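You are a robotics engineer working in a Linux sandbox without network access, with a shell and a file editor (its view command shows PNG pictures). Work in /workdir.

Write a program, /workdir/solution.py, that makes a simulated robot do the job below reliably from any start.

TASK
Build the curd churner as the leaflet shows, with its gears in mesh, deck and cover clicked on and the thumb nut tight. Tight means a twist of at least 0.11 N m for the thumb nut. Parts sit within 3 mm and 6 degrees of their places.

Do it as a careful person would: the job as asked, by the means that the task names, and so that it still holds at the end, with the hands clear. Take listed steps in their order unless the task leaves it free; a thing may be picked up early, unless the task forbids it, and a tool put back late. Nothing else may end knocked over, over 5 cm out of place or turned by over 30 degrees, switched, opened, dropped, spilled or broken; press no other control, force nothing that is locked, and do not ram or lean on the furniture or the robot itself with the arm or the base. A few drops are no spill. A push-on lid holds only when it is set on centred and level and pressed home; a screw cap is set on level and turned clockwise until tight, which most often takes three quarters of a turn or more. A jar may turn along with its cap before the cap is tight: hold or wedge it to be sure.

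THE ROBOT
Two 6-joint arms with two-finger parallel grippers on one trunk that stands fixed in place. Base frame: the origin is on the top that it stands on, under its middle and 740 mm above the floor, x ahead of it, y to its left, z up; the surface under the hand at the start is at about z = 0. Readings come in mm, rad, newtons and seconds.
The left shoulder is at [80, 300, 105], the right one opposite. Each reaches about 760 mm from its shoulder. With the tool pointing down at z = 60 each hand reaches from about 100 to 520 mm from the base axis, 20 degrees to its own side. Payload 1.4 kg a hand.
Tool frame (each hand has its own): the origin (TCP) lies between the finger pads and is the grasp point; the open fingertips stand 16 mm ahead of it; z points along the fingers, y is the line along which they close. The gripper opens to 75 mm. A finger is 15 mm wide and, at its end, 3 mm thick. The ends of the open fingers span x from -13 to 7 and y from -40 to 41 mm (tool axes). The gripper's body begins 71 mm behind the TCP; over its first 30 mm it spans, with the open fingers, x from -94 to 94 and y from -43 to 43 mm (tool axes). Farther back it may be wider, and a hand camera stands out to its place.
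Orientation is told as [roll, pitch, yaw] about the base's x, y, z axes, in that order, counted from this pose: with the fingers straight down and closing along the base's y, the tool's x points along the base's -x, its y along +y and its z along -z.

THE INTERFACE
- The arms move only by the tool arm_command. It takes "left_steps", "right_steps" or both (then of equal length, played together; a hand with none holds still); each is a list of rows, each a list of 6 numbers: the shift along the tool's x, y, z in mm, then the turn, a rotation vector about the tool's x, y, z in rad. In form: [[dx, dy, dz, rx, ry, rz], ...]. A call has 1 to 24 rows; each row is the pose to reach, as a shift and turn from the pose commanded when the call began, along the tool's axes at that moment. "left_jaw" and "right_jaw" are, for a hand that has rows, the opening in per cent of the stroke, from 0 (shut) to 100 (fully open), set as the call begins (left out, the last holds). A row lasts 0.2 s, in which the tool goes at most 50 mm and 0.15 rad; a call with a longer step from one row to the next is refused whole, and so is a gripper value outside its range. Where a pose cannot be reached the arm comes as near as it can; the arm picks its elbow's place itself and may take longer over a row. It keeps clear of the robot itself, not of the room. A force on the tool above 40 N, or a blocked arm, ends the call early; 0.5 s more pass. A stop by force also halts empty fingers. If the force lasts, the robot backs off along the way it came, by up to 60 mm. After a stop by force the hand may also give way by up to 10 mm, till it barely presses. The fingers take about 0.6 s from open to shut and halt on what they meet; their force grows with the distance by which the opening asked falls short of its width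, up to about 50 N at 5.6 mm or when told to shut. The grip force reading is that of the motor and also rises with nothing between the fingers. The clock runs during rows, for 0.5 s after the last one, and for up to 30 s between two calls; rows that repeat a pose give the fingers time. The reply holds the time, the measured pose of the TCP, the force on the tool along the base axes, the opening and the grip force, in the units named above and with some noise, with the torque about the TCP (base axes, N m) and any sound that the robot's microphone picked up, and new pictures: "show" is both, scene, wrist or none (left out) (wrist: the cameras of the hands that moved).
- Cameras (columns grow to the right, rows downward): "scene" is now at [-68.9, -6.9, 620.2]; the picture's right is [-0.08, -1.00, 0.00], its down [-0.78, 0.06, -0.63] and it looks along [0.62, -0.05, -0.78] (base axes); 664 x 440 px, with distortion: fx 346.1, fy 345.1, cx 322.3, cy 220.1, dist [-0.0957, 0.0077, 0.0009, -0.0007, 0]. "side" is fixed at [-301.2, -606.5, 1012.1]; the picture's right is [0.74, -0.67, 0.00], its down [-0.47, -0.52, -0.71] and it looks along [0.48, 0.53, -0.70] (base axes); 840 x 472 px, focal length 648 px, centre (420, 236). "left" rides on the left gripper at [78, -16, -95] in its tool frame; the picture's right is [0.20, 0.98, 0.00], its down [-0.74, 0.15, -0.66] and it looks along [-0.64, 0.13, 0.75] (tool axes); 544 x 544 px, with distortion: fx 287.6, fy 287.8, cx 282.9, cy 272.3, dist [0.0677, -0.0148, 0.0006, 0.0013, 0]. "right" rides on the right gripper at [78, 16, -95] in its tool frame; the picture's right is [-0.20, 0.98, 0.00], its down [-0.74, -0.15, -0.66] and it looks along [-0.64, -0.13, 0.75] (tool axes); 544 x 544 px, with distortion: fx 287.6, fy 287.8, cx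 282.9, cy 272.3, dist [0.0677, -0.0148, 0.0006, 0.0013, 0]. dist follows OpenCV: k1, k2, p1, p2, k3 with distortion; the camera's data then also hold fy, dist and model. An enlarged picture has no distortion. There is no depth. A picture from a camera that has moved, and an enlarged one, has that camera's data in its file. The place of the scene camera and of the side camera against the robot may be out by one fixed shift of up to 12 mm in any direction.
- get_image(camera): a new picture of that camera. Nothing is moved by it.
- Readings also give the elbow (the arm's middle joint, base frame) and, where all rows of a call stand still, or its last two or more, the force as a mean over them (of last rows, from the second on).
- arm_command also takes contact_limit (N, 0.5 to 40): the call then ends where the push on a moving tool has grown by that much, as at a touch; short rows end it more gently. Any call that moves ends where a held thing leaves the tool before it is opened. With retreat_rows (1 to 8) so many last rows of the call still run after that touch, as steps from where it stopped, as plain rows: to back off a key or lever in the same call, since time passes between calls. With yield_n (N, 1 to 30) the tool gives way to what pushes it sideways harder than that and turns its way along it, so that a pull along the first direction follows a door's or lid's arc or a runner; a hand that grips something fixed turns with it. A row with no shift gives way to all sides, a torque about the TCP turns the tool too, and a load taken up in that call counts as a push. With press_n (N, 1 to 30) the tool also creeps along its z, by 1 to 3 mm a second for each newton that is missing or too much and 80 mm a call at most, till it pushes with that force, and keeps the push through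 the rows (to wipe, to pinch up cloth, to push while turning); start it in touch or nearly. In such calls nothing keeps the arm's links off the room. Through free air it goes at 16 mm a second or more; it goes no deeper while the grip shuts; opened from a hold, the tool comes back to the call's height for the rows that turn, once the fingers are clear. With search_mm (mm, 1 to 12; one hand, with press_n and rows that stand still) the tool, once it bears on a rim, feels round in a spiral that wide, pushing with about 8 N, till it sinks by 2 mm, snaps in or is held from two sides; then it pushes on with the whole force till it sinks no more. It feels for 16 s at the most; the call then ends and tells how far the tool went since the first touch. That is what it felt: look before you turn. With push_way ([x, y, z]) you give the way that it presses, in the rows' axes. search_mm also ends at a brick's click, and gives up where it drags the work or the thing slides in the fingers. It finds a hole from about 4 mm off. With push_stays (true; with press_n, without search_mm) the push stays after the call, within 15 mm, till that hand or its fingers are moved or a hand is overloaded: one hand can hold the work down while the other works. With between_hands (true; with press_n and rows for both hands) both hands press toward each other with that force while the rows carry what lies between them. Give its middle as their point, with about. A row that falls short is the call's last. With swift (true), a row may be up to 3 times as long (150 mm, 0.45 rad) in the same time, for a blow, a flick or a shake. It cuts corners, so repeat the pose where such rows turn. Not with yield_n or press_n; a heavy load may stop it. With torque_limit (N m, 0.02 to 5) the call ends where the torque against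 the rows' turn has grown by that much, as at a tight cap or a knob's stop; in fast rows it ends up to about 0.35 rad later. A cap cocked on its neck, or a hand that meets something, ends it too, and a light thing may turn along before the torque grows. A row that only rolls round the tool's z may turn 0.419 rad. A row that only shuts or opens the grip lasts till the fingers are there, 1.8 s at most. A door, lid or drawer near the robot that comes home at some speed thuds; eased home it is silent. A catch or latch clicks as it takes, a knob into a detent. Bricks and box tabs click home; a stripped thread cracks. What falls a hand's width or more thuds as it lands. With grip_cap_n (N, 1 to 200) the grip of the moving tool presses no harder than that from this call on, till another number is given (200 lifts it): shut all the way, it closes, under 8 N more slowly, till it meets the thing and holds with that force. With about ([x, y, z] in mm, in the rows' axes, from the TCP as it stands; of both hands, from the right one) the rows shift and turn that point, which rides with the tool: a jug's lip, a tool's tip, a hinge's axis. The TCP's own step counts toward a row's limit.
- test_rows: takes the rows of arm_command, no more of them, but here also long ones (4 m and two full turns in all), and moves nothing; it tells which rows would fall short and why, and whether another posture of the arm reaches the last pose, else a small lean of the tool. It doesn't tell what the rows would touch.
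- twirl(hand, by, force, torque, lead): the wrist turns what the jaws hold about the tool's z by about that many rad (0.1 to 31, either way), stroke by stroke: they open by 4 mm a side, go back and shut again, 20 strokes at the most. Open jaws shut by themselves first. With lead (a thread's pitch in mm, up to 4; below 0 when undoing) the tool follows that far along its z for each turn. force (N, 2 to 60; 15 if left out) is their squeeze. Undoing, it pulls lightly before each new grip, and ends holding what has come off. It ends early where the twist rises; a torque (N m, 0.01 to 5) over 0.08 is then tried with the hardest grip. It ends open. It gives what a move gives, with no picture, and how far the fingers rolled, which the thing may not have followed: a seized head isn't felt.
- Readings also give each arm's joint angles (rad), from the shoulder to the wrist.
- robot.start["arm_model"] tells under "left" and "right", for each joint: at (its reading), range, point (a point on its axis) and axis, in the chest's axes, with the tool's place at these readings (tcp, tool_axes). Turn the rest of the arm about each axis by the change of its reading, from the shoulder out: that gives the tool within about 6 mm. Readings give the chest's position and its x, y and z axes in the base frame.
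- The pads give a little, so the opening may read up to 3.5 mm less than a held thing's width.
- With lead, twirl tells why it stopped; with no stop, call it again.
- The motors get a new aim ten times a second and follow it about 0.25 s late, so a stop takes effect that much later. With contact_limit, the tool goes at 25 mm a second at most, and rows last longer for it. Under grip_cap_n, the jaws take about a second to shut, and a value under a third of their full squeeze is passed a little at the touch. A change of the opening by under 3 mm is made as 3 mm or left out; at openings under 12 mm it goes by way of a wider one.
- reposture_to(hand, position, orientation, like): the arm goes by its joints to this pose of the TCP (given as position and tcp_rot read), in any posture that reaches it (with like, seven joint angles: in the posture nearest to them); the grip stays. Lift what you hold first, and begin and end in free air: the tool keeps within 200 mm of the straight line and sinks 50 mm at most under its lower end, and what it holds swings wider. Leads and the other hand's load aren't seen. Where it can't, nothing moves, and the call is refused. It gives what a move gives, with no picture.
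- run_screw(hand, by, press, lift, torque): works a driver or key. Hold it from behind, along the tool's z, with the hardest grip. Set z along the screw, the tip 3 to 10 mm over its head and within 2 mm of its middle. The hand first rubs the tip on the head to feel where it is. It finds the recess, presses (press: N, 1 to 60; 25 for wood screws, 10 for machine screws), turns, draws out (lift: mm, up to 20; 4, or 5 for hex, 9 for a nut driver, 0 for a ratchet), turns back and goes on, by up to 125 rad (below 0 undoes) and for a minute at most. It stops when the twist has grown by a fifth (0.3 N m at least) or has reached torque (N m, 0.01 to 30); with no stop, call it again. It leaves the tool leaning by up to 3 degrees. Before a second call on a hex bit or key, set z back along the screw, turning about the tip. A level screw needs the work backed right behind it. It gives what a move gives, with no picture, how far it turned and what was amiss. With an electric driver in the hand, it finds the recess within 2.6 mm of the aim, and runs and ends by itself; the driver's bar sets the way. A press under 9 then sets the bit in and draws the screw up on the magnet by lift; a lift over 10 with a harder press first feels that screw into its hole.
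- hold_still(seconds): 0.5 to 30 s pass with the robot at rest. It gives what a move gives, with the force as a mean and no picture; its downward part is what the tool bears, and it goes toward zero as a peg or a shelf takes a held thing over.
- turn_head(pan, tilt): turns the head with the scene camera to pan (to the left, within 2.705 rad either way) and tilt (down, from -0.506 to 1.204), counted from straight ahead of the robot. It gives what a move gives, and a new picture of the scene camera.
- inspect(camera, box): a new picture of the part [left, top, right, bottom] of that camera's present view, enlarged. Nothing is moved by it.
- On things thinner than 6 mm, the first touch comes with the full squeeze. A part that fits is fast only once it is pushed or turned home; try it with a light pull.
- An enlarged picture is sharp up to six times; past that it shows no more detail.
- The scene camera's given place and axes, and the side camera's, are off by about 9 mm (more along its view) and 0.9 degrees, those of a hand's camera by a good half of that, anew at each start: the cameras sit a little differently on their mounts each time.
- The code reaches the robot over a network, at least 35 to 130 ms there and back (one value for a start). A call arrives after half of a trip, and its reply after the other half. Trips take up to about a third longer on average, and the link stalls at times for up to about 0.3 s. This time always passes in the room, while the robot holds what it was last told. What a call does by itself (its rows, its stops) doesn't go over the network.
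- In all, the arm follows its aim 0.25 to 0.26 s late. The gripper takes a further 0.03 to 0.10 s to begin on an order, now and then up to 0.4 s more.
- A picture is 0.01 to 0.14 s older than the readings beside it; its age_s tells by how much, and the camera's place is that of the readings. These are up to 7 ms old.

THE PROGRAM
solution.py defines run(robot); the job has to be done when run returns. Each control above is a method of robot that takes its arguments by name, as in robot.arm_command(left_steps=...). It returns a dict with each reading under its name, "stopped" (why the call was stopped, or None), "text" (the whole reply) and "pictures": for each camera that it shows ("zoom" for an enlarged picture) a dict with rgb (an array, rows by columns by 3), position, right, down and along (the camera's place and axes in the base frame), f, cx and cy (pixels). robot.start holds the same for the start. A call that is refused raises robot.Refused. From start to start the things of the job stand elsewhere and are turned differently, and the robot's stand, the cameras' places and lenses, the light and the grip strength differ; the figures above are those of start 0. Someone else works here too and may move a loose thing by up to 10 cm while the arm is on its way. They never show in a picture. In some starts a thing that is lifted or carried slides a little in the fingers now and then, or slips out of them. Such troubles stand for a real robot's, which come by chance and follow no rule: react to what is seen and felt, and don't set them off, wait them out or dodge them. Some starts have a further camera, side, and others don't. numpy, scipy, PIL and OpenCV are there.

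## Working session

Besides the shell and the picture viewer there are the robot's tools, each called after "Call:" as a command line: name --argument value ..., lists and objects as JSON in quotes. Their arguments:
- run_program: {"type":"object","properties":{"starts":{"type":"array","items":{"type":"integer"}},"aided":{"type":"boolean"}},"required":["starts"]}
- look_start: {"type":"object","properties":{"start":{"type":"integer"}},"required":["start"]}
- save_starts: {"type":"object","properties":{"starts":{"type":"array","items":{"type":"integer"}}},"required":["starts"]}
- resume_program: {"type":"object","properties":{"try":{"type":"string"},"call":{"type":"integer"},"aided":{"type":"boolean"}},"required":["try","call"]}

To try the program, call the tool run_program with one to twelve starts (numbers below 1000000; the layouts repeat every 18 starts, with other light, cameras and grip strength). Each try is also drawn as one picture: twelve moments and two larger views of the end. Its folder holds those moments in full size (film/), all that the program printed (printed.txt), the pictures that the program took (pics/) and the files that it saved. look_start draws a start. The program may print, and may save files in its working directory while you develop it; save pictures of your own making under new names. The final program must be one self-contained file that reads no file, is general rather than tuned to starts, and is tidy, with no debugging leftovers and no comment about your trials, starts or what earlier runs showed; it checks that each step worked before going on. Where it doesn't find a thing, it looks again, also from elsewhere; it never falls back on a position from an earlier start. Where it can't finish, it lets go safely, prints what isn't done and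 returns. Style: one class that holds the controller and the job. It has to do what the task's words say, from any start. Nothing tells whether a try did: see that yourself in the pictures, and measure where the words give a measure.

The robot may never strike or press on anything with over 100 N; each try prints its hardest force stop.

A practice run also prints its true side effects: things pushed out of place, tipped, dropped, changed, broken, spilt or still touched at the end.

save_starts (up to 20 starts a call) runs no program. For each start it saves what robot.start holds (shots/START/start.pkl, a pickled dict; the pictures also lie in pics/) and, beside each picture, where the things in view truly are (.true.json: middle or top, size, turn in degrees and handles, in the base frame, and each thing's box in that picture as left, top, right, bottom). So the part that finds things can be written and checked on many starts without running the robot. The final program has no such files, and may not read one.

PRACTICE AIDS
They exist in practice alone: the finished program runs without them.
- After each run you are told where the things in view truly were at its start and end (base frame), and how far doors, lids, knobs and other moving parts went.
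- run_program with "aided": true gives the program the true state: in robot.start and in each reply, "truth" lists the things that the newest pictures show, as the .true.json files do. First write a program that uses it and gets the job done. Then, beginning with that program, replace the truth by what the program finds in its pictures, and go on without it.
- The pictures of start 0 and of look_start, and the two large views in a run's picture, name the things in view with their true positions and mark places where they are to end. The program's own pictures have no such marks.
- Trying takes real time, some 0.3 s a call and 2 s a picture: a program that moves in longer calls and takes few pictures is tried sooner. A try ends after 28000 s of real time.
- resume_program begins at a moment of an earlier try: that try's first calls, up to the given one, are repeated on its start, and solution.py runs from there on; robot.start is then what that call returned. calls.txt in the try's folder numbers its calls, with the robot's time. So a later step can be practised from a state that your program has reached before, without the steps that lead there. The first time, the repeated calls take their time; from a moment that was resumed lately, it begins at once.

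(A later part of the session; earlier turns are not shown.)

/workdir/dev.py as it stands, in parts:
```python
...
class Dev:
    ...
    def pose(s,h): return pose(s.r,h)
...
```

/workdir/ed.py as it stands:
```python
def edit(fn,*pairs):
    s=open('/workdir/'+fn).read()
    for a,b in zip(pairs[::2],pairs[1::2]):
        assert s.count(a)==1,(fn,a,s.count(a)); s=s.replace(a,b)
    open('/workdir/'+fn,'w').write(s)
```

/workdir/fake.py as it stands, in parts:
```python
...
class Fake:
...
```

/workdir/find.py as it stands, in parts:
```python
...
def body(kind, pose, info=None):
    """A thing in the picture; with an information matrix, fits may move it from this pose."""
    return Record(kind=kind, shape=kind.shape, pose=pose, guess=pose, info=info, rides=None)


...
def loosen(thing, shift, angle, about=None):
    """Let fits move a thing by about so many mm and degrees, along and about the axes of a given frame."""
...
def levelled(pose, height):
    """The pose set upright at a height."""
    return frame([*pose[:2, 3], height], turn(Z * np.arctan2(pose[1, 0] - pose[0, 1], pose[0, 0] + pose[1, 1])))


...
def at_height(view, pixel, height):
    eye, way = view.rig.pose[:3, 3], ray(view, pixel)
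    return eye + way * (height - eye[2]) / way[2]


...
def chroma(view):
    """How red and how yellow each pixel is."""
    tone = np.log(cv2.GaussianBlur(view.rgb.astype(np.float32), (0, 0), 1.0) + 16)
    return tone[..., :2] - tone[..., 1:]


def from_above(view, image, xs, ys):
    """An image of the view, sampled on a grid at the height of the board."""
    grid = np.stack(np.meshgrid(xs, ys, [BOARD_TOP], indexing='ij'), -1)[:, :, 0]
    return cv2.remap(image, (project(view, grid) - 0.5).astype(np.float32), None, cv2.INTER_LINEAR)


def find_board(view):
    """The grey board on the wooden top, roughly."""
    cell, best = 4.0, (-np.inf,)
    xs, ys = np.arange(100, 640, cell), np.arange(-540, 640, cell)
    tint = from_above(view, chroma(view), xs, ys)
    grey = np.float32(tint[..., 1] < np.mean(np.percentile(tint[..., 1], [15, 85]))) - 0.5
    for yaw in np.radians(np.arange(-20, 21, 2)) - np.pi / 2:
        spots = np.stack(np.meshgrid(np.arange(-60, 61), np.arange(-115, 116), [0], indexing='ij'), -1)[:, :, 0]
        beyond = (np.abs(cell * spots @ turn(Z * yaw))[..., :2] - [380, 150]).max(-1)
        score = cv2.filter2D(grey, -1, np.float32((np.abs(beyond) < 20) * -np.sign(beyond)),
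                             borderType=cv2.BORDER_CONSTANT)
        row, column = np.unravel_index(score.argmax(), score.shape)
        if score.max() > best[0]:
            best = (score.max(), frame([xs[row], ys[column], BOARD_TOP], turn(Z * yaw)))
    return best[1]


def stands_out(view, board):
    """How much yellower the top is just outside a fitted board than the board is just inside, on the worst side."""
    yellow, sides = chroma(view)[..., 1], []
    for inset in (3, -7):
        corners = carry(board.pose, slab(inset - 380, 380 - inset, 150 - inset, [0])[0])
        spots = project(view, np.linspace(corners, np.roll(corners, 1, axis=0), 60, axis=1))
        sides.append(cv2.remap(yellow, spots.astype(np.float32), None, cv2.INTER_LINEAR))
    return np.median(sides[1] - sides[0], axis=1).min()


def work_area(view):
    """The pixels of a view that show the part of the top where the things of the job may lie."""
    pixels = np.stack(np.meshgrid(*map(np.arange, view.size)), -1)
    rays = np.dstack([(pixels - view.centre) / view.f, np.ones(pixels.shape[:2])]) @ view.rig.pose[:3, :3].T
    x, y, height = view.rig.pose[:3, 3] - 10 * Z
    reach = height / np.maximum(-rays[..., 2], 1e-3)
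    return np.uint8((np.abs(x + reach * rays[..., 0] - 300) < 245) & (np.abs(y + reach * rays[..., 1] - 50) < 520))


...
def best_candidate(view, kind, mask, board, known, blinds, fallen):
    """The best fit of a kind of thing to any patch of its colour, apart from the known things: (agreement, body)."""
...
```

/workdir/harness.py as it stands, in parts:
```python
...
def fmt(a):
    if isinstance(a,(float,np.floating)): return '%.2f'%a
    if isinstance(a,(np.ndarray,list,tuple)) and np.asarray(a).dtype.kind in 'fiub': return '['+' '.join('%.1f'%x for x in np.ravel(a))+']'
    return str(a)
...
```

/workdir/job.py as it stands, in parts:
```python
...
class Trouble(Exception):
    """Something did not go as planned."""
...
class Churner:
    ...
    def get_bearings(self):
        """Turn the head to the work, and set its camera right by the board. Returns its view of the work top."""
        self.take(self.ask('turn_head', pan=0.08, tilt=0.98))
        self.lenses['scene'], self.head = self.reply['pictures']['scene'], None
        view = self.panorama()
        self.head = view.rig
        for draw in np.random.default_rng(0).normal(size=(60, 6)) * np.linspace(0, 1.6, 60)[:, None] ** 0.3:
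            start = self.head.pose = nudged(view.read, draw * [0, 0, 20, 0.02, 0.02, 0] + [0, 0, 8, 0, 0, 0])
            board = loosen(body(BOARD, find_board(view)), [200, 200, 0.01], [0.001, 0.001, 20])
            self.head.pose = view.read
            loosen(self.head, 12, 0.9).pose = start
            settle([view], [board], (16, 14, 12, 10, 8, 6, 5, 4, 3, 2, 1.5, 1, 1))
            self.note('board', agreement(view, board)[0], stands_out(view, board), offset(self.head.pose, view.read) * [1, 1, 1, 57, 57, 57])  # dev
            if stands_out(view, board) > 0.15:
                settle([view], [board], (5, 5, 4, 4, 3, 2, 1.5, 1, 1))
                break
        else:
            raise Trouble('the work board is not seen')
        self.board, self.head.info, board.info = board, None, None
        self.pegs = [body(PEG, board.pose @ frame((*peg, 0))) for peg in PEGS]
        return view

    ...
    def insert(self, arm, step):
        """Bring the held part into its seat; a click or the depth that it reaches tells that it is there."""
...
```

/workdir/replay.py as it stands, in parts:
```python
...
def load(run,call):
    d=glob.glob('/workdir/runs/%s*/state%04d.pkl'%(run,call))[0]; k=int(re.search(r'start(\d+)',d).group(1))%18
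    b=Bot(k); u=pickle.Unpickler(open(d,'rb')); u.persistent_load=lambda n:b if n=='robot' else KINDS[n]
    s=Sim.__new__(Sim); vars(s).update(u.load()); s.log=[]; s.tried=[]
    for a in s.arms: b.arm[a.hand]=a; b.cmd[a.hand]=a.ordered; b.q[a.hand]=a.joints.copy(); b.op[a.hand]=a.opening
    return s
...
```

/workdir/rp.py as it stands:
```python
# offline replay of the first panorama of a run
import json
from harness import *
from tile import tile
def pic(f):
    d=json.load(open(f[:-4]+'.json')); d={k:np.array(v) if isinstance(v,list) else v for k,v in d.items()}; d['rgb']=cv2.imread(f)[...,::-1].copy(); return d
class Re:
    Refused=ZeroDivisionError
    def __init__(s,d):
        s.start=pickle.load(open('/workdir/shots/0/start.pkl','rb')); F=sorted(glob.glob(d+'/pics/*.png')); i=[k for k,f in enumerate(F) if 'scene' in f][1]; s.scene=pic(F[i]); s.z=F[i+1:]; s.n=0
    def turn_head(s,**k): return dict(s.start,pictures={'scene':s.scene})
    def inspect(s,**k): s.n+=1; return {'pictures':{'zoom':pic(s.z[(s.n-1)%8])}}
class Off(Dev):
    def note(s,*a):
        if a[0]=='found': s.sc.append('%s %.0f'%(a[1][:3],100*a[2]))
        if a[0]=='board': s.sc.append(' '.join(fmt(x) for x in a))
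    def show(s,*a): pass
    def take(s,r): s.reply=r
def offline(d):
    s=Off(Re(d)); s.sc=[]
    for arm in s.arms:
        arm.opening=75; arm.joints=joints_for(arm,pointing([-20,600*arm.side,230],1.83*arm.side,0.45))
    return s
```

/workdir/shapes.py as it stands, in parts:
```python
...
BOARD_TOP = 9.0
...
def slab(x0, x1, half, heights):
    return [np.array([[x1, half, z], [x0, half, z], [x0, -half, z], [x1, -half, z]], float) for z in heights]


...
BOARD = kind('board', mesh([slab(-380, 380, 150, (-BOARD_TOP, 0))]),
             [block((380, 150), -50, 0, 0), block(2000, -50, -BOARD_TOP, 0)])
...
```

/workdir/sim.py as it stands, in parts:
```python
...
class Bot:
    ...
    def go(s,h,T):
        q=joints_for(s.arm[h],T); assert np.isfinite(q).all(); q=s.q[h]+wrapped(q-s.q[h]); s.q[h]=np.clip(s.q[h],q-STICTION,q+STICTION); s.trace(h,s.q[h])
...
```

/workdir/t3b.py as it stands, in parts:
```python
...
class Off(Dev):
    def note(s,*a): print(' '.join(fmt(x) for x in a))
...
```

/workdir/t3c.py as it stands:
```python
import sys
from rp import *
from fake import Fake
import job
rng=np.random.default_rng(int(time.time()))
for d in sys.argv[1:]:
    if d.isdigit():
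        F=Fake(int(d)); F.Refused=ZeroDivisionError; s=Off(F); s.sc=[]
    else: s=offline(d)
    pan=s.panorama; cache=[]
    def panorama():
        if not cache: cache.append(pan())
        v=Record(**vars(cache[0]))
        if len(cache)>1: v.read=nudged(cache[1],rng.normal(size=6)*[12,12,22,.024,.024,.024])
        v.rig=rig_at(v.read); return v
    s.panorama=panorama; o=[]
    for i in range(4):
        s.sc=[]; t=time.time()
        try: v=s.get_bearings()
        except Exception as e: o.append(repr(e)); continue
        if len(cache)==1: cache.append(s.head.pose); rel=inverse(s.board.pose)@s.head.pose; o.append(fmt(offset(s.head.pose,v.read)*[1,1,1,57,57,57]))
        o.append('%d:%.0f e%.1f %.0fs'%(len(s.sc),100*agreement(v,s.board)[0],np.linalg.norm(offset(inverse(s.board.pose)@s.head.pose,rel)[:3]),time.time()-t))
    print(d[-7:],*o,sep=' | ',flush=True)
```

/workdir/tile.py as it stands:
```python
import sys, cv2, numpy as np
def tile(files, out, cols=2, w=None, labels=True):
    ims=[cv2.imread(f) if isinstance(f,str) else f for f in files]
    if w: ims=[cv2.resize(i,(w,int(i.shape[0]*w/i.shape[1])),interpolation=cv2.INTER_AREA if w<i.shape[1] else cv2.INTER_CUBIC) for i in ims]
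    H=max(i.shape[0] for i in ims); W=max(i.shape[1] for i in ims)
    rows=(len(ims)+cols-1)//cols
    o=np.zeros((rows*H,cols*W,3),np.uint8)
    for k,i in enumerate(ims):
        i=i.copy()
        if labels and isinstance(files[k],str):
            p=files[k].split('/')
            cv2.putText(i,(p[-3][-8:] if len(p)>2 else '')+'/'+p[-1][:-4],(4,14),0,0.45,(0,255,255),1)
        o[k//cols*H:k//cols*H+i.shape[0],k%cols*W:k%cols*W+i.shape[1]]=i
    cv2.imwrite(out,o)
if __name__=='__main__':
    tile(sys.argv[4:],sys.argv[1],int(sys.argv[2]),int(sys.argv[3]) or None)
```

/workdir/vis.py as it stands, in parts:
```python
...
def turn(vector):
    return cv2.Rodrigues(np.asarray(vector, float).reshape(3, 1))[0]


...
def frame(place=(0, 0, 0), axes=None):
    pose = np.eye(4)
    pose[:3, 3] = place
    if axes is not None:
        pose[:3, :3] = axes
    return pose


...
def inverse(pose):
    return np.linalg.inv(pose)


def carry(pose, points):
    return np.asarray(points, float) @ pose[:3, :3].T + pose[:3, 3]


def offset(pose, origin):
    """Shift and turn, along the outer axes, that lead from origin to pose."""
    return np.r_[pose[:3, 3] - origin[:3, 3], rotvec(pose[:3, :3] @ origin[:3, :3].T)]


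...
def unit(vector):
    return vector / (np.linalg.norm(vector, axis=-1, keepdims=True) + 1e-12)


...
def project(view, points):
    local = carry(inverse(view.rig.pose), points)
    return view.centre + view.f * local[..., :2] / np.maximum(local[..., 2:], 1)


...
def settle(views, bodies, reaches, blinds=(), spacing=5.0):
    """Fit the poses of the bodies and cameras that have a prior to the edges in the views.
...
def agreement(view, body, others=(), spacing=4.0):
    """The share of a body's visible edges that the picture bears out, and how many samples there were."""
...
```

```bash
cd /workdir; tail -5 t3a.txt; python - <<'E'
from ed import edit
s=open('find.py').read()
a=s.index("def stands_out(view, board):"); b=s.index("def work_area(view):")
s=s[:a]+'''def sight_board(view):
    """The board's pose in the camera's frame, from the four lines at which its grey gives way to the wood."""
    yellow, corners, sides = chroma(view)[..., 1], slab(-380, 380, 150, [0])[0], []
    rough, shifts = carry(find_board(view), corners), np.array(list(product(range(-80, 81, 2), repeat=2)))
    for start, end in zip(rough, np.roll(rough, -1, axis=0)):
        out = unit(np.cross(end - start, Z))
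        lines = np.linspace(start + shifts[:, :1] * out, end + shifts[:, 1:] * out, 50, axis=1)[:, 5:-5]
        outer, inner = (sampled(view, yellow, lines + aside * out) for aside in (2.5, -2.5))
        best = lines[np.minimum(outer - inner, 0.3).mean(1).argmax(), [0, -1]]
        sides.append(np.cross(*carry(inverse(view.rig.pose), best)))
    sights = np.cross(sides, np.roll(sides, 1, axis=0))
    _, angles, place = cv2.solvePnP(corners, sights[:, :2] / sights[:, 2:], np.eye(3), None)
    return frame(place.ravel(), turn(angles))


'''+s[b:]
a=s.index("def from_above(view"); b=s.index("def find_board(view):")
s=s[:a]+'''def sampled(view, image, grid):
    """What an image of the view shows at a grid of points."""
    return cv2.remap(image, (project(view, grid) - 0.5).astype(np.float32), None, cv2.INTER_LINEAR)


'''+s[b:]
s=s.replace('''    tint = from_above(view, chroma(view), xs, ys)
''','''    tint = sampled(view, chroma(view), np.stack(np.meshgrid(xs, ys, [BOARD_TOP], indexing='ij'), -1)[:, :, 0])
''')
open('find.py','w').write(s)
s=open('job.py').read()
a=s.index("        self.head = view.rig\n"); b=s.index("        self.board, self.head.info, board.info = board, None, None")
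s=s[:a]+'''        self.head, seen = loosen(view.rig, 12, 0.9), sight_board(view)
        board = loosen(body(BOARD, levelled(view.read @ seen, BOARD_TOP)), [200, 200, 0.01], [0.001, 0.001, 20])
        self.head.pose = board.pose @ inverse(seen)
        settle([view], [board], (3, 3, 3, 2.5, 2, 2, 1.5, 1, 1))
        self.note('board', agreement(view, board)[0], offset(self.head.pose, view.read) * [1, 1, 1, 57, 57, 57])  # dev
        if agreement(view, board)[0] < 0.25:
            raise Trouble('the work board is not seen')
'''+s[b:]
open('job.py','w').write(s)
E
grep -n from_above *.py | head -3
(python t3c.py $(seq 0 17) > t3a.txt 2>&1 &); python t3c.py runs/031* runs/036* > t3b.txt 2>&1; sleep 25; cat t3a.txt t3b.txt
```

```text
10 | [0.0 0.0 15.7 -0.7 0.3 -0.0] | 1:86 e0.0 2s | 2:86 e0.0 1s | 1:86 e0.0 1s | 1:86 e0.1 0s
11 | [-0.0 0.0 12.0 -0.4 -0.2 -0.0] | 1:85 e0.0 2s | 1:85 e0.1 0s | 1:85 e0.1 1s | 1:85 e0.1 0s
12 | [-0.0 0.1 -0.1 -1.0 -0.4 0.0] | 1:85 e0.0 2s | 1:85 e0.0 1s | 1:85 e0.1 1s | 27:85 e0.1 12s
13 | Trouble('the work board is not seen') | Trouble('the work board is not seen') | Trouble('the work board is not seen') | Trouble('the work board is not seen')
14 | [0.0 -0.0 8.0 0.4 0.6 -0.0] | 1:88 e0.0 2s | 1:88 e0.0 0s | 1:88 e0.0 0s | 1:88 e0.0 1s
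find_v1.py:64:def from_above(view, image, xs, ys):
find_v1.py:74:    tint = from_above(view, chroma(view), xs, ys)
0 | [0.0 0.0 18.9 -0.2 0.3 0.0] | 1:87 e0.0 3s | 1:87 e0.0 1s | 1:87 e0.1 1s | 1:87 e0.0 1s
1 | [-0.0 0.0 12.3 -0.8 -0.7 0.0] | 1:84 e0.0 3s | 1:84 e0.1 1s | 1:84 e0.0 1s | 1:84 e0.1 0s
2 | [-0.0 -0.0 15.5 0.4 0.0 -0.0] | 1:84 e0.0 3s | 1:84 e0.1 1s | 1:84 e0.1 1s | 1:84 e0.1 1s
3 | [0.0 -0.0 12.2 0.6 0.4 -0.0] | 1:85 e0.0 3s | 1:85 e0.1 1s | 1:85 e0.0 1s | 1:85 e0.1 1s
4 | [-0.0 -0.0 21.1 0.8 -0.4 -0.0] | 1:87 e0.0 2s | 1:87 e0.1 1s | 1:87 e0.0 0s | 1:87 e0.1 1s
5 | [-0.0 -0.0 30.5 0.2 -0.2 -0.0] | 1:87 e0.0 2s | 1:87 e0.1 0s | 1:87 e0.0 1s | 1:87 e0.1 0s
6 | [-0.0 -0.0 12.6 0.6 -0.2 -0.0] | 1:84 e0.0 2s | 1:84 e0.1 0s | 1:84 e0.0 0s | 1:84 e0.0 0s
7 | [0.0 -0.0 0.6 0.4 1.1 -0.0] | 1:89 e0.0 2s | 1:89 e0.0 0s | 1:89 e0.0 0s | 1:89 e0.1 0s
8 | [0.0 0.0 10.2 -0.4 0.7 0.0] | 1:88 e0.0 2s | 1:87 e0.1 0s | 1:88 e0.1 1s | 1:87 e0.1 1s
9 | [0.0 -0.0 -11.0 0.9 0.6 -0.0] | 1:89 e0.0 2s | 1:89 e0.1 0s | 1:89 e0.2 0s | 1:89 e0.0 0s
10 | [0.0 0.0 15.7 -0.7 0.3 0.0] | 1:86 e0.0 2s | 1:86 e0.0 0s | 1:86 e0.1 0s | 1:86 e0.0 0s
11 | [-0.0 0.0 12.0 -0.4 -0.2 0.0] | 1:85 e0.0 2s | 1:85 e0.1 1s | 1:85 e0.1 1s | 1:85 e0.2 0s
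12 | [-0.0 0.0 -0.1 -1.0 -0.4 0.0] | 1:85 e0.0 2s | 1:85 e0.0 0s | 1:85 e0.1 0s | 1:85 e0.1 1s
13 | [-0.0 -0.0 13.2 0.0 -0.7 0.0] | 1:85 e0.0 2s | 1:85 e0.1 1s | 1:85 e0.1 0s | 1:85 e0.0 0s
14 | [0.0 -0.0 8.0 0.4 0.6 -0.0] | 1:88 e0.0 2s | 1:88 e0.0 0s | 1:88 e0.1 1s | 1:88 e0.1 1s
15 | [-0.0 0.0 8.7 -0.3 -0.3 0.0] | 1:90 e0.0 2s | 1:90 e0.0 0s | 1:90 e0.0 0s | 1:90 e0.1 0s
16 | [0.0 -0.0 6.7 -0.0 0.1 0.0] | 1:87 e0.0 2s | 1:87 e0.2 0s | 1:87 e0.0 0s | 1:87 e0.1 0s
17 | [-0.0 -0.0 -9.4 0.6 -0.1 -0.0] | 1:89 e0.0 2s | 1:89 e0.1 1s | 1:89 e0.0 1s | 1:89 e0.0 1s
.6 -0.1 0.0] | 1:89 e0.0 3s | 1:89 e0.1 1s | 3:89 e0.0 2s | 3:89 e0.0 2s
start36 | [0.0 -0.0 13.7 0.2 0.1 -0.0] | 1:86 e0.0 1s | 1:86 e0.0 1s | 1:86 e0.1 1s | 1:86 e0.0 1s
start43 | [0.0 -0.1 12.3 1.3 0.0 -0.0] | 1:89 e0.0 1s | 1:89 e0.1 1s | 1:89 e0.1 1s | 1:89 e0.1 1s
start55 | [-0.0 -0.0 -3.4 0.2 -0.1 -0.0] | 1:78 e0.0 2s | 1:78 e0.1 1s | 1:78 e0.1 1s | 1:78 e0.1 1s
start56 | [-0.0 -0.0 7.6 0.5 -0.3 -0.0] | 1:81 e0.0 2s | 1:81 e0.1 1s | 1:81 e0.0 1s | 1:81 e0.1 1s
start57 | [0.0 0.0 10.8 -0.3 0.3 0.0] | 1:79 e0.0 2s | 1:79 e0.1 1s | 1:79 e0.0 1s | 1:79 e0.0 1s
start58 | [-0.0 0.0 21.2 -0.2 -0.1 0.0] | 1:85 e0.0 2s | 1:85 e0.1 1s | 1:85 e0.0 1s | 1:85 e0.1 1s
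start59 | [-0.0 0.0 11.6 -0.5 -1.2 0.0] | 1:84 e0.0 1s | 1:84 e0.0 1s | 1:84 e0.1 0s | 1:84 e0.0 1s
start61 | [-0.0 0.0 6.6 -0.3 -0.3 0.0] | 1:84 e0.0 1s | 1:84 e0.1 1s | 1:84 e0.0 1s | 1:85 e0.1 0s
start62 | [0.0 0.0 -14.6 -0.3 0.7 0.0] | 1:86 e0.0 1s | 1:86 e0.1 1s | 1:86 e0.1 0s | 1:86 e0.1 0s
start64 | [0.0 0.0 25.7 0.0 0.3 0.0] | 1:82 e0.0 1s | 1:82 e0.1 1s | 1:82 e0.1 1s | 1:82 e0.2 1s
start66 | [-0.0 0.0 -8.8 -0.5 -1.2 0.0] | 1:83 e0.0 1s | 1:83 e0.0 1s | 1:83 e0.0 1s | 1:83 e0.1 0s
start68 | [0.0 0.0 -8.1 0.0 0.8 -0.0] | 1:84 e0.0 1s | 1:84 e0.0 1s | 1:84 e0.1 0s | 1:84 e0.1 0s
start69 | [0.0 0.0 -9.8 -0.7 0.1 0.0] | 1:84 e0.0 1s | 1:84 e0.0 0s | 1:84 e0.1 1s | 1:84 e0.1 0s
start70 | [0.0 -0.0 15.5 0.4 0.3 -0.0] | 1:86 e0.0 1s | 1:86 e0.1 0s | 1:86 e0.1 0s | 1:86 e0.0 0s
```

```bash
cd /workdir; cat > t3d.py <<'E'
import sys
from rp import *
from fake import Fake
for d in sys.argv[1:]:
    if d.isdigit():
        F=Fake(int(d)); F.Refused=ZeroDivisionError; s=Off(F); s.sc=[]
    else: s=offline(d)
    v=s.get_bearings(); pose=v.rig.pose; px=project(v,carry(s.board.pose,slab(-380,380,150,[0])[0])); v.rig.pose=v.read
    r=find_board(v); c=carry(inverse(r),[at_height(v,p,9) for p in px])[:,:2]-slab(-380,380,150,[0])[0][:,:2]
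    print(d[-7:],fmt(np.abs(c).max(0)),fmt(s.board.pose[:2,3]),end=' ; ')
E
(python t3d.py $(seq 0 17) > t3a.txt 2>&1 &); python t3d.py runs/031* runs/036* > t3b.txt 2>&1; sleep 25; cat t3a.txt t3b.txt
```

```text
start36 [15.4 5.2] [374.9 38.7] ; start43 [12.3 7.8] [374.5 -14.6] ; start55 [4.8 4.4] [377.7 -19.8] ; start56 [7.9 5.9] [372.9 105.1] ; start57 [7.3 5.6] [372.2 -3.8] ; start58 [26.8 13.0] [332.6 31.4] ; start59 [28.1 12.1] [380.6 -3.0] ; start61 [9.7 11.0] [388.0 -4.5] ; start62 [32.6 16.9] [363.2 97.2] ; start64 [25.1 8.7] [380.9 90.1] ; start66 [3.3 3.8] [369.4 39.9] ; start68 [21.1 12.8] [372.6 85.7] ; start69 [12.2 7.5] [363.7 -16.3] ; start70 [14.9 8.1] [384.8 71.6] ; 
```

```bash
cd /workdir; sleep 5; cat t3a.txt
```

```text
0 [19.6 8.6] [386.0 38.8] ; 1 [20.4 10.4] [377.2 -11.5] ; 2 [17.1 8.8] [376.8 89.9] ; 3 [9.7 7.2] [376.2 -11.7] ; 4 [27.6 11.1] [324.3 48.6] ; 5 [39.7 18.5] [392.7 -23.2] ; 6 [16.9 6.1] [374.9 -3.4] ; 7 [8.3 8.8] [377.1 -8.1] ; 8 [7.2 6.4] [371.3 82.1] ; 9 [17.7 20.4] [378.3 81.5] ; 10 [10.8 10.8] [371.1 78.8] ; 11 [12.0 9.2] [375.6 77.4] ; 12 [5.4 8.6] [372.2 42.0] ; 13 [23.1 15.5] [377.8 -21.3] ; 14 [4.5 6.5] [381.3 98.2] ; 15 [10.1 4.7] [389.4 -3.0] ; 16 [5.5 2.7] [374.7 85.9] ; 17 [9.1 5.0] [319.3 39.8] ; 
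```

```bash
cd /workdir; cat kin.py; cat sim.py | head -70; cat lg.sh
```

```text
from vis import *

JOINTS = [0, 1, 3, 4, 5, 6]
STIFFNESS = np.array([80, 80, 80, 10, 10, 10.0])  # N m for each rad that a joint trails its aim
STICTION = np.array([0.0055, 0.011, 0.008, 0.007, 0.0055, 0.0065])  # rad that it trails for friction
ZEROS, BASE, MOUNT, PLAY, FLEX, LOCAL = (slice(first, first + 6) for first in range(0, 36, 6))
ERROR_SIZES = np.r_[0.02, 0.02, 0.02, 0.045, 0.045, 0.05,
                    10, 10, 4, 0.015, 0.015, 0.001,
                    5, 5, 5, 0.006, 0.006, 0.006,
                    0.003, 0.0005, 0.0005, 0.001, 0.001, 0.001,
                    0.002, 0.002, 0.002, 0.012, 0.012, 0.012,
                    0.0025, 0.0025, 0.0025, 0.004, 0.004, 0.004]


def new_arm(start, hand):
    """An arm's geometry, with the estimate of how it differs from its readings."""
    model, chest = start['arm_model'][hand], np.array(start['chest position'])
    left, _, right = np.linalg.svd(np.array(model['tool_axes']).T)
    arm = Record(hand=hand, at=np.array(model['at'])[JOINTS], limits=np.array(model['range'])[JOINTS].T,
                 points=np.array(model['point'])[JOINTS] + chest, axes=unit(np.array(model['axis'])[JOINTS]),
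                 tool=frame(model['tcp'] + chest, left @ right),
                 errors=np.zeros(len(ERROR_SIZES)), doubt=np.diag(ERROR_SIZES ** 2), ways=np.zeros(6))
    across, ahead, roll = arm.axes[1], unit(np.cross(arm.axes[5], arm.axes[1])), arm.axes[5]
    wrist = arm.points[5] + roll * ((arm.points[4] - arm.points[5]) @ roll)
    arm.wrist = carry(inverse(arm.tool), wrist)
    arm.lengths = np.linalg.norm(np.cross(np.diff([*arm.points[1:4], wrist], axis=0), across), axis=1)
    arm.shoulder = np.array([np.linalg.norm((arm.points[1] - arm.points[0])[:2]), arm.points[1, 2]])
    ahead *= np.sign(ahead @ np.cross(across, Z))
    arm.signs = np.sign((arm.axes * [Z, across, across, across, ahead, arm.tool[:3, 2]]).sum(1))
    arm.zeros = arm.at - arm.signs * link_angles(arm, arm.tool)
    return arm


def link_angles(arm, tools):
    """The angles between the links that bring the tool to the given poses; nan where they are out of reach."""
    wrist = tools[..., :3, :3] @ arm.wrist + tools[..., :3, 3] - [*arm.points[0, :2], arm.shoulder[1]]
    out, along, back = unit(wrist * [1, 1, 0]), tools[..., :3, 2], -tools[..., :3, 0]
    across = np.cross(Z, out)
    ahead = unit(np.cross(along, across))
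    link = np.cross(across, ahead)
    upper, fore, last = arm.lengths
    span = wrist - arm.shoulder[0] * out - last * link
    length = np.linalg.norm(span, axis=-1)

    def angle(one, other, axis):
        return np.arctan2((np.cross(one, other) * axis).sum(-1), (one * other).sum(-1))

    with np.errstate(invalid='ignore'):
        rise = np.arccos((length ** 2 + upper ** 2 - fore ** 2) / (2 * length * upper))
        fall = np.arccos((length ** 2 + fore ** 2 - upper ** 2) / (2 * length * fore))
    slope = angle(out, span, across)
    return np.stack([angle(X, out, Z), slope - rise, rise + fall, angle(out, ahead, across) - slope - fall,
                     angle(link, along, ahead), angle(ahead, back, along)], -1)


def joints_for(arm, tools):
    return arm.zeros + arm.signs * link_angles(arm, tools)


def chain(arm, joints):
    """The tool's pose at some joint angles, and a point on each joint's axis with its direction."""
    pose, points, axes = np.broadcast_to(np.eye(4), (*joints.shape[:-1], 4, 4)), [], []
    for point, (x, y, z), angle in zip(arm.points, arm.axes, (joints - arm.at).T[..., None, None]):
        points.append(pose[..., :3, :3] @ point + pose[..., :3, 3])
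        axes.append(pose[..., :3, :3] @ [x, y, z])
        screw = np.array([[0, -z, y], [z, 0, -x], [-y, x, 0], [0, 0, 0]]) @ np.c_[np.eye(3), -point]
        pose = pose @ (np.eye(4) + np.sin(angle) * screw + (1 - np.cos(angle)) * (screw @ screw))
    return pose @ arm.tool, np.array(points), np.array(axes)


def weight_torques(arm, joints):
    """Roughly what each joint bears of the arm's weight, in N m."""
    tool, points, axes = chain(arm, joints)
    masses = np.array([0, 1.2, 1.0, 0.4, 0.4, 0.7])
    middles = np.array([points[0], points[1:3].mean(0), points[2:4].mean(0), *points[4:], carry(tool, [-40, 0, -90])])
    return np.array([masses[joint:] @ np.cross(middles[joint:] - points[joint], -9.81e-3 * Z) @ axes[joint]
                     for joint in range(6)])


def joint_errors(arm, joints, ways):
    errors = arm.errors
    return errors[ZEROS] + errors[PLAY] * ways + errors[FLEX] * weight_torques(arm, joints) + errors[LOCAL]


def base_shift(arm):
    return frame(arm.errors[BASE][:3]) @ spin(arm.errors[BASE][3:], arm.points[0])


def true_tool(arm, joints):
    return base_shift(arm) @ chain(arm, joints + joint_errors(arm, joints, arm.ways))[0]


def true_mount(arm):
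    return nudged(arm.mount, arm.errors[MOUNT])


def readings_for(arm, tools, near):
    """The joint readings at which the tool truly has these poses, with the errors as they are near a posture."""
    return joints_for(arm, inverse(base_shift(arm)) @ tools) - joint_errors(arm, near, arm.ways)


def camera_slopes(arm, joints):
    """The hand camera's true pose, and how it changes with each of the arm's errors."""
    tool, points, axes = chain(arm, joints + joint_errors(arm, joints, arm.ways))
    camera = tool @ true_mount(arm)
    by_joint = np.r_[np.cross(axes, camera[:3, 3] - points).T, axes.T]
    slopes = np.c_[by_joint, lever(points[0], camera[:3, 3]), np.kron(np.eye(2), tool[:3, :3]),
                   by_joint * arm.ways, by_joint * weight_torques(arm, joints), by_joint]
    return base_shift(arm) @ camera, slopes


def learn(arm, slopes, change, doubt):
    """Take in that a quantity with these slopes was found changed by so much, with so much doubt left."""
    before = slopes @ arm.doubt @ slopes.T
    gain = arm.doubt @ slopes.T @ np.linalg.inv(before)
    arm.errors = arm.errors + gain @ change
    arm.doubt = arm.doubt + gain @ (doubt - before) @ gain.T


def forget(arm, travel):
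    """What was learnt about one posture fades as the joints travel (rad)."""
    kept = np.ones(len(ERROR_SIZES))
    kept[LOCAL] = np.exp(-travel / 0.6)
    arm.errors = arm.errors * kept
    arm.doubt = arm.doubt * np.outer(kept, kept) + np.diag((1 - kept ** 2) * ERROR_SIZES ** 2)


def lead_for_push(arm, joints, point, way=-Z):
    """By how much the joints' aims must lead them to push through a point with one newton, down or some other way."""
    _, points, axes = chain(arm, joints)
    return 1e-3 * np.cross(axes, carry(inverse(base_shift(arm)), point) - points) @ way / STIFFNESS
# logic test: exact kinematics with dead band, vision stubbed
import sys,time,pickle,re
from harness import *
from fake import lay
LAY=pickle.load(open('/workdir/lay.pkl','rb'))
BY={v.name:v for v in KINDS.values() if hasattr(v,'name')}
class Ref(Exception): pass
class Bot:
    Refused=Ref
    def __init__(s,k):
        s.start=pickle.load(open(lay(k)+'/start.pkl','rb')); s.t=0; s.n=0; s.extra=''; s.stop=None; s.tq=0.1
        s.arm={h:new_arm(s.start,h) for h in('left','right')}; s.cmd={h:read_pose(s.start,h) for h in s.arm}
        s.q={h:joints_for(s.arm[h],s.cmd[h]) for h in s.arm}; s.op={h:75 for h in s.arm}; s.width=0; s.trace=lambda h,q:None
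    def reply(s):
        r=dict(t=s.t,text=s.extra,stopped=s.stop); s.extra=''; s.stop=None; s.n+=1
        for h,a in s.arm.items():
            T=chain(a,s.q[h])[0]; r[h+'_position']=T[:3,3]; r[h+'_tcp_rot']=Rotation.from_matrix(T[:3,:3]@DOWN).as_euler('xyz'); r[h+'_opening']=s.op[h]; r[h+'_wrist_torque']=[0,0,s.tq]
        return r
    def go(s,h,T):
        q=joints_for(s.arm[h],T); assert np.isfinite(q).all(); q=s.q[h]+wrapped(q-s.q[h]); s.q[h]=np.clip(s.q[h],q-STICTION,q+STICTION); s.trace(h,s.q[h])
    def reposture_to(s,hand,position,orientation):
        s.cmd[hand]=frame(position,Rotation.from_euler('xyz',orientation).as_matrix()@DOWN); s.go(hand,s.cmd[hand]); s.t+=1; return s.reply()
    def arm_command(s,**k):
        for h in s.arm:
            if h+'_steps' in k:
                rows=np.array(k[h+'_steps']); assert 1<=len(rows)<=24; last=np.eye(4); m=3 if k.get('swift') else 1
                if h+'_jaw' in k: s.op[h]=k[h+'_jaw']*.75 or s.width-1.5
                for r in rows:
                    P=frame(r[:3],turn(r[3:])); d=offset(P,last); last=P
                    if np.linalg.norm(d[:3])>50*m or np.linalg.norm(d[3:])>.15*m: raise Ref('long row')
                    s.go(h,s.cmd[h]@P)
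                s.cmd[h]=s.cmd[h]@last; s.t+=.2*len(rows)+.6
        return s.reply()
class Sim(Churner):
    verbose=False
    def note(s,*a):
        if a[0] in('STEP','SETDOWN','TROUBLE') or s.verbose: s.log.append('t%.0f '%s.robot.t+' '.join(fmt(x) for x in a))
    def snap(s): pass
    def quota(s,step): pass
    def show(s,*a): pass
    def setup(s,k,things=None):
        s.log=[]; B,L=LAY[k]; s.board=body(BOARD,B); s.pegs=[body(PEG,B@frame((*p,0))) for p in PEGS]
        s.place_jar(L[0][1]); s.loose=[body(BY[n],p) for n,p in L[1:]]
        for arm in s.arms:
            s.reposture(arm,joints_for(arm,pointing([-20,600*arm.side,230],1.83*arm.side,0.45)))
        s.phase=''; s.worst={}
    def look(s,arms,thing,parts=(),reach=8): s.robot.t+=2.5
    def check_grip(s,arm): s.robot.t+=1
    def check_seat(s,arm,step): s.robot.t+=5; return 0
    def take_stock(s,step=None):
        for t in s.loose:
            if .1<tilt_of(t.pose)<=np.radians(t.kind.drop)+.02 and not any(t is a.held for a in s.arms) and t is s.dropped: t.pose=levelled(t.pose,BOARD_TOP)
        for arm in s.arms: s.park(arm)
        s.robot.t+=10
    dropped=None
    def set_down(s,arm): s.dropped=arm.held; Churner.set_down(s,arm)
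    def plan(s,*a,**k):
        t=time.time(); p=Churner.plan(s,*a,**k); s.robot.width=p.width; s.cpu+=time.time()-t; return p
    cpu=0
    def press(s,arm,force,point): s.robot.extra='heard: snap'*(force>10); s.drive(arm,[joints_for(arm,arm.ordered)]*10)
    def enter(s,arm,step,gate):
        Churner.enter(s,arm,step,gate)
        if gate is step.gates[-1] or step.kind is BEATER: s.glide(arm,s.offered(arm,step,0))
    def wind(s,arm,tool,centre,angles,**o):
        n=s.steps[-1]; s.robot.tq=0.5 if n.seat[2,3]<=120.401 else .1
        s.robot.width=26.1
        tools=np.array([spin(-Z*angle,centre)@tool for angle in angles]); path=readings_for(arm,tools[:max(1,np.isfinite(strain(arm,tools)).cumprod().sum())],arm.joints)
        return s.follow(arm,path,False,**o),s.robot.tq
if __name__=='__main__':
  for k in ([int(a) for a in sys.argv[1:]] or range(18)):
#!/bin/bash
# lg.sh RUN [regex]
cat /workdir/runs/$1*/log.txt | sed 's/-0\.0/0/g; s/ 0\.0/ 0/g; s/\[0\.0/[0/g' | grep -E "${2:-.}" | cut -c1-${3:-150}
```

```bash
cd /workdir; (python t3.py 0 1 2 3 4 5 6 7 8 > t3a.txt 2>&1 &) ; python t3.py 9 10 11 12 13 14 15 16 17 > t3b.txt 2>&1; sleep 12; cat t3a.txt t3b.txt | cut -c1-140; python -c "
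import pickle
pickle.dump({k:pickle.load(open('lay%d.pkl'%k,'rb')) for k in range(18)},open('lay.pkl','wb'))"; rm lay?.pkl lay??.pkl
```

```text
0 2+13s dec 73 jar 77 big 80 cra 82 cov 62 thu 72 sma 83 sma 72 bea 76 bea 75 []
1 2+9s dec 78 jar 80 big 83 cra 87 cov 60 thu 78 sma 86 sma 73 bea 79 bea 74 []
2 2+10s dec 79 jar 80 big 77 cra 85 cov 67 thu 77 sma 84 sma 81 bea 80 bea 68 []
3 2+11s dec 80 jar 79 big 82 cra 88 cov 60 thu 78 sma 83 sma 80 bea 80 bea 74 []
4 2+14s dec 81 jar 77 big 80 cra 87 cov 60 thu 75 sma 84 sma 82 bea 75 bea 72 []
5 2+12s dec 80 jar 78 big 79 cra 84 cov 60 thu 76 sma 80 sma 79 bea 75 bea 72 []
6 2+10s dec 82 jar 76 big 82 cra 89 cov 61 thu 77 sma 80 sma 79 bea 78 bea 78 []
7 2+12s dec 84 jar 74 big 84 cra 86 cov 63 thu 78 sma 87 sma 83 bea 72 bea 69 []
8 2+11s dec 86 jar 78 big 83 cra 91 cov 62 thu 74 sma 82 sma 82 bea 81 bea 76 []
9 2+11s dec 79 jar 79 big 82 cra 89 cov 69 thu 76 sma 87 sma 79 bea 78 bea 77 []
10 2+11s dec 75 jar 79 big 80 cra 84 cov 62 thu 83 sma 82 sma 79 bea 79 bea 71 []
11 2+9s dec 81 jar 79 big 83 cra 89 cov 65 thu 81 sma 87 sma 82 bea 79 bea 76 [] <big gear e3 t23/18>
12 2+13s dec 80 jar 79 big 80 cra 78 cov 60 thu 77 sma 83 sma 83 bea 77 bea 77 []
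13 2+14s dec 78 jar 76 big 80 cra 86 cov 57 thu 81 sma 80 sma 78 bea 78 bea 77 []
14 2+10s dec 82 jar 81 big 83 cra 91 cov 67 thu 81 sma 83 sma 76 bea 79 bea 77 []
15 2+13s dec 86 jar 77 big 80 cra 95 cov 64 thu 78 sma 84 sma 83 bea 79 bea 75 []
16 2+8s dec 82 jar 80 big 80 cra 82 cov 64 thu 77 sma 84 sma 82 bea 79 bea 76 []
17 2+14s dec 85 jar 74 big 82 cra 84 cov 62 thu 81 sma 86 sma 80 bea 78 bea 78 []
```

```bash
cd /workdir; cat > solution.py <<'E'
import sys; sys.path.insert(0,'/workdir')
from harness import *
def run(robot): go(robot)
E
timeout 500 python sim.py 5 8 9 13 | cut -c1-150 | tail -20
```

```text
The churner is built and its thumb nut is tight.
5 t770 calls 255 cpu 2/15 beater L 3.8 8.2 20 | beater L 3.1 8.2 15 | deck R 7.4 7.9 32 | small gear R 4.2 15 15 | small gear R 3.8 15 15 | big gear R
The churner is built and its thumb nut is tight.
8 t814 calls 275 cpu 3/13 beater L 2.4 8.2 15 | beater L 2.2 8.2 10 | deck L 2.4 7.9 15 | small gear L 3 15 10 | small gear L 3.1 15 5 | big gear R 4.
The churner is built and its thumb nut is tight.
9 t837 calls 286 cpu 5/14 beater L 2.4 8.2 15 | beater L 2.1 8.2 10 | deck L 2.1 7.9 15 | small gear L 3.0 15 10 | small gear L 4.0 15 15 | big gear R
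The churner is built and its thumb nut is tight.
13 t799 calls 262 cpu 2/11 beater R 3.5 8.2 20 | beater L 2.8 8.2 15 | deck L 3.9 7.9 20 | small gear R 4.0 15 15 | small gear R 4.6 15 10 | big gear 
```

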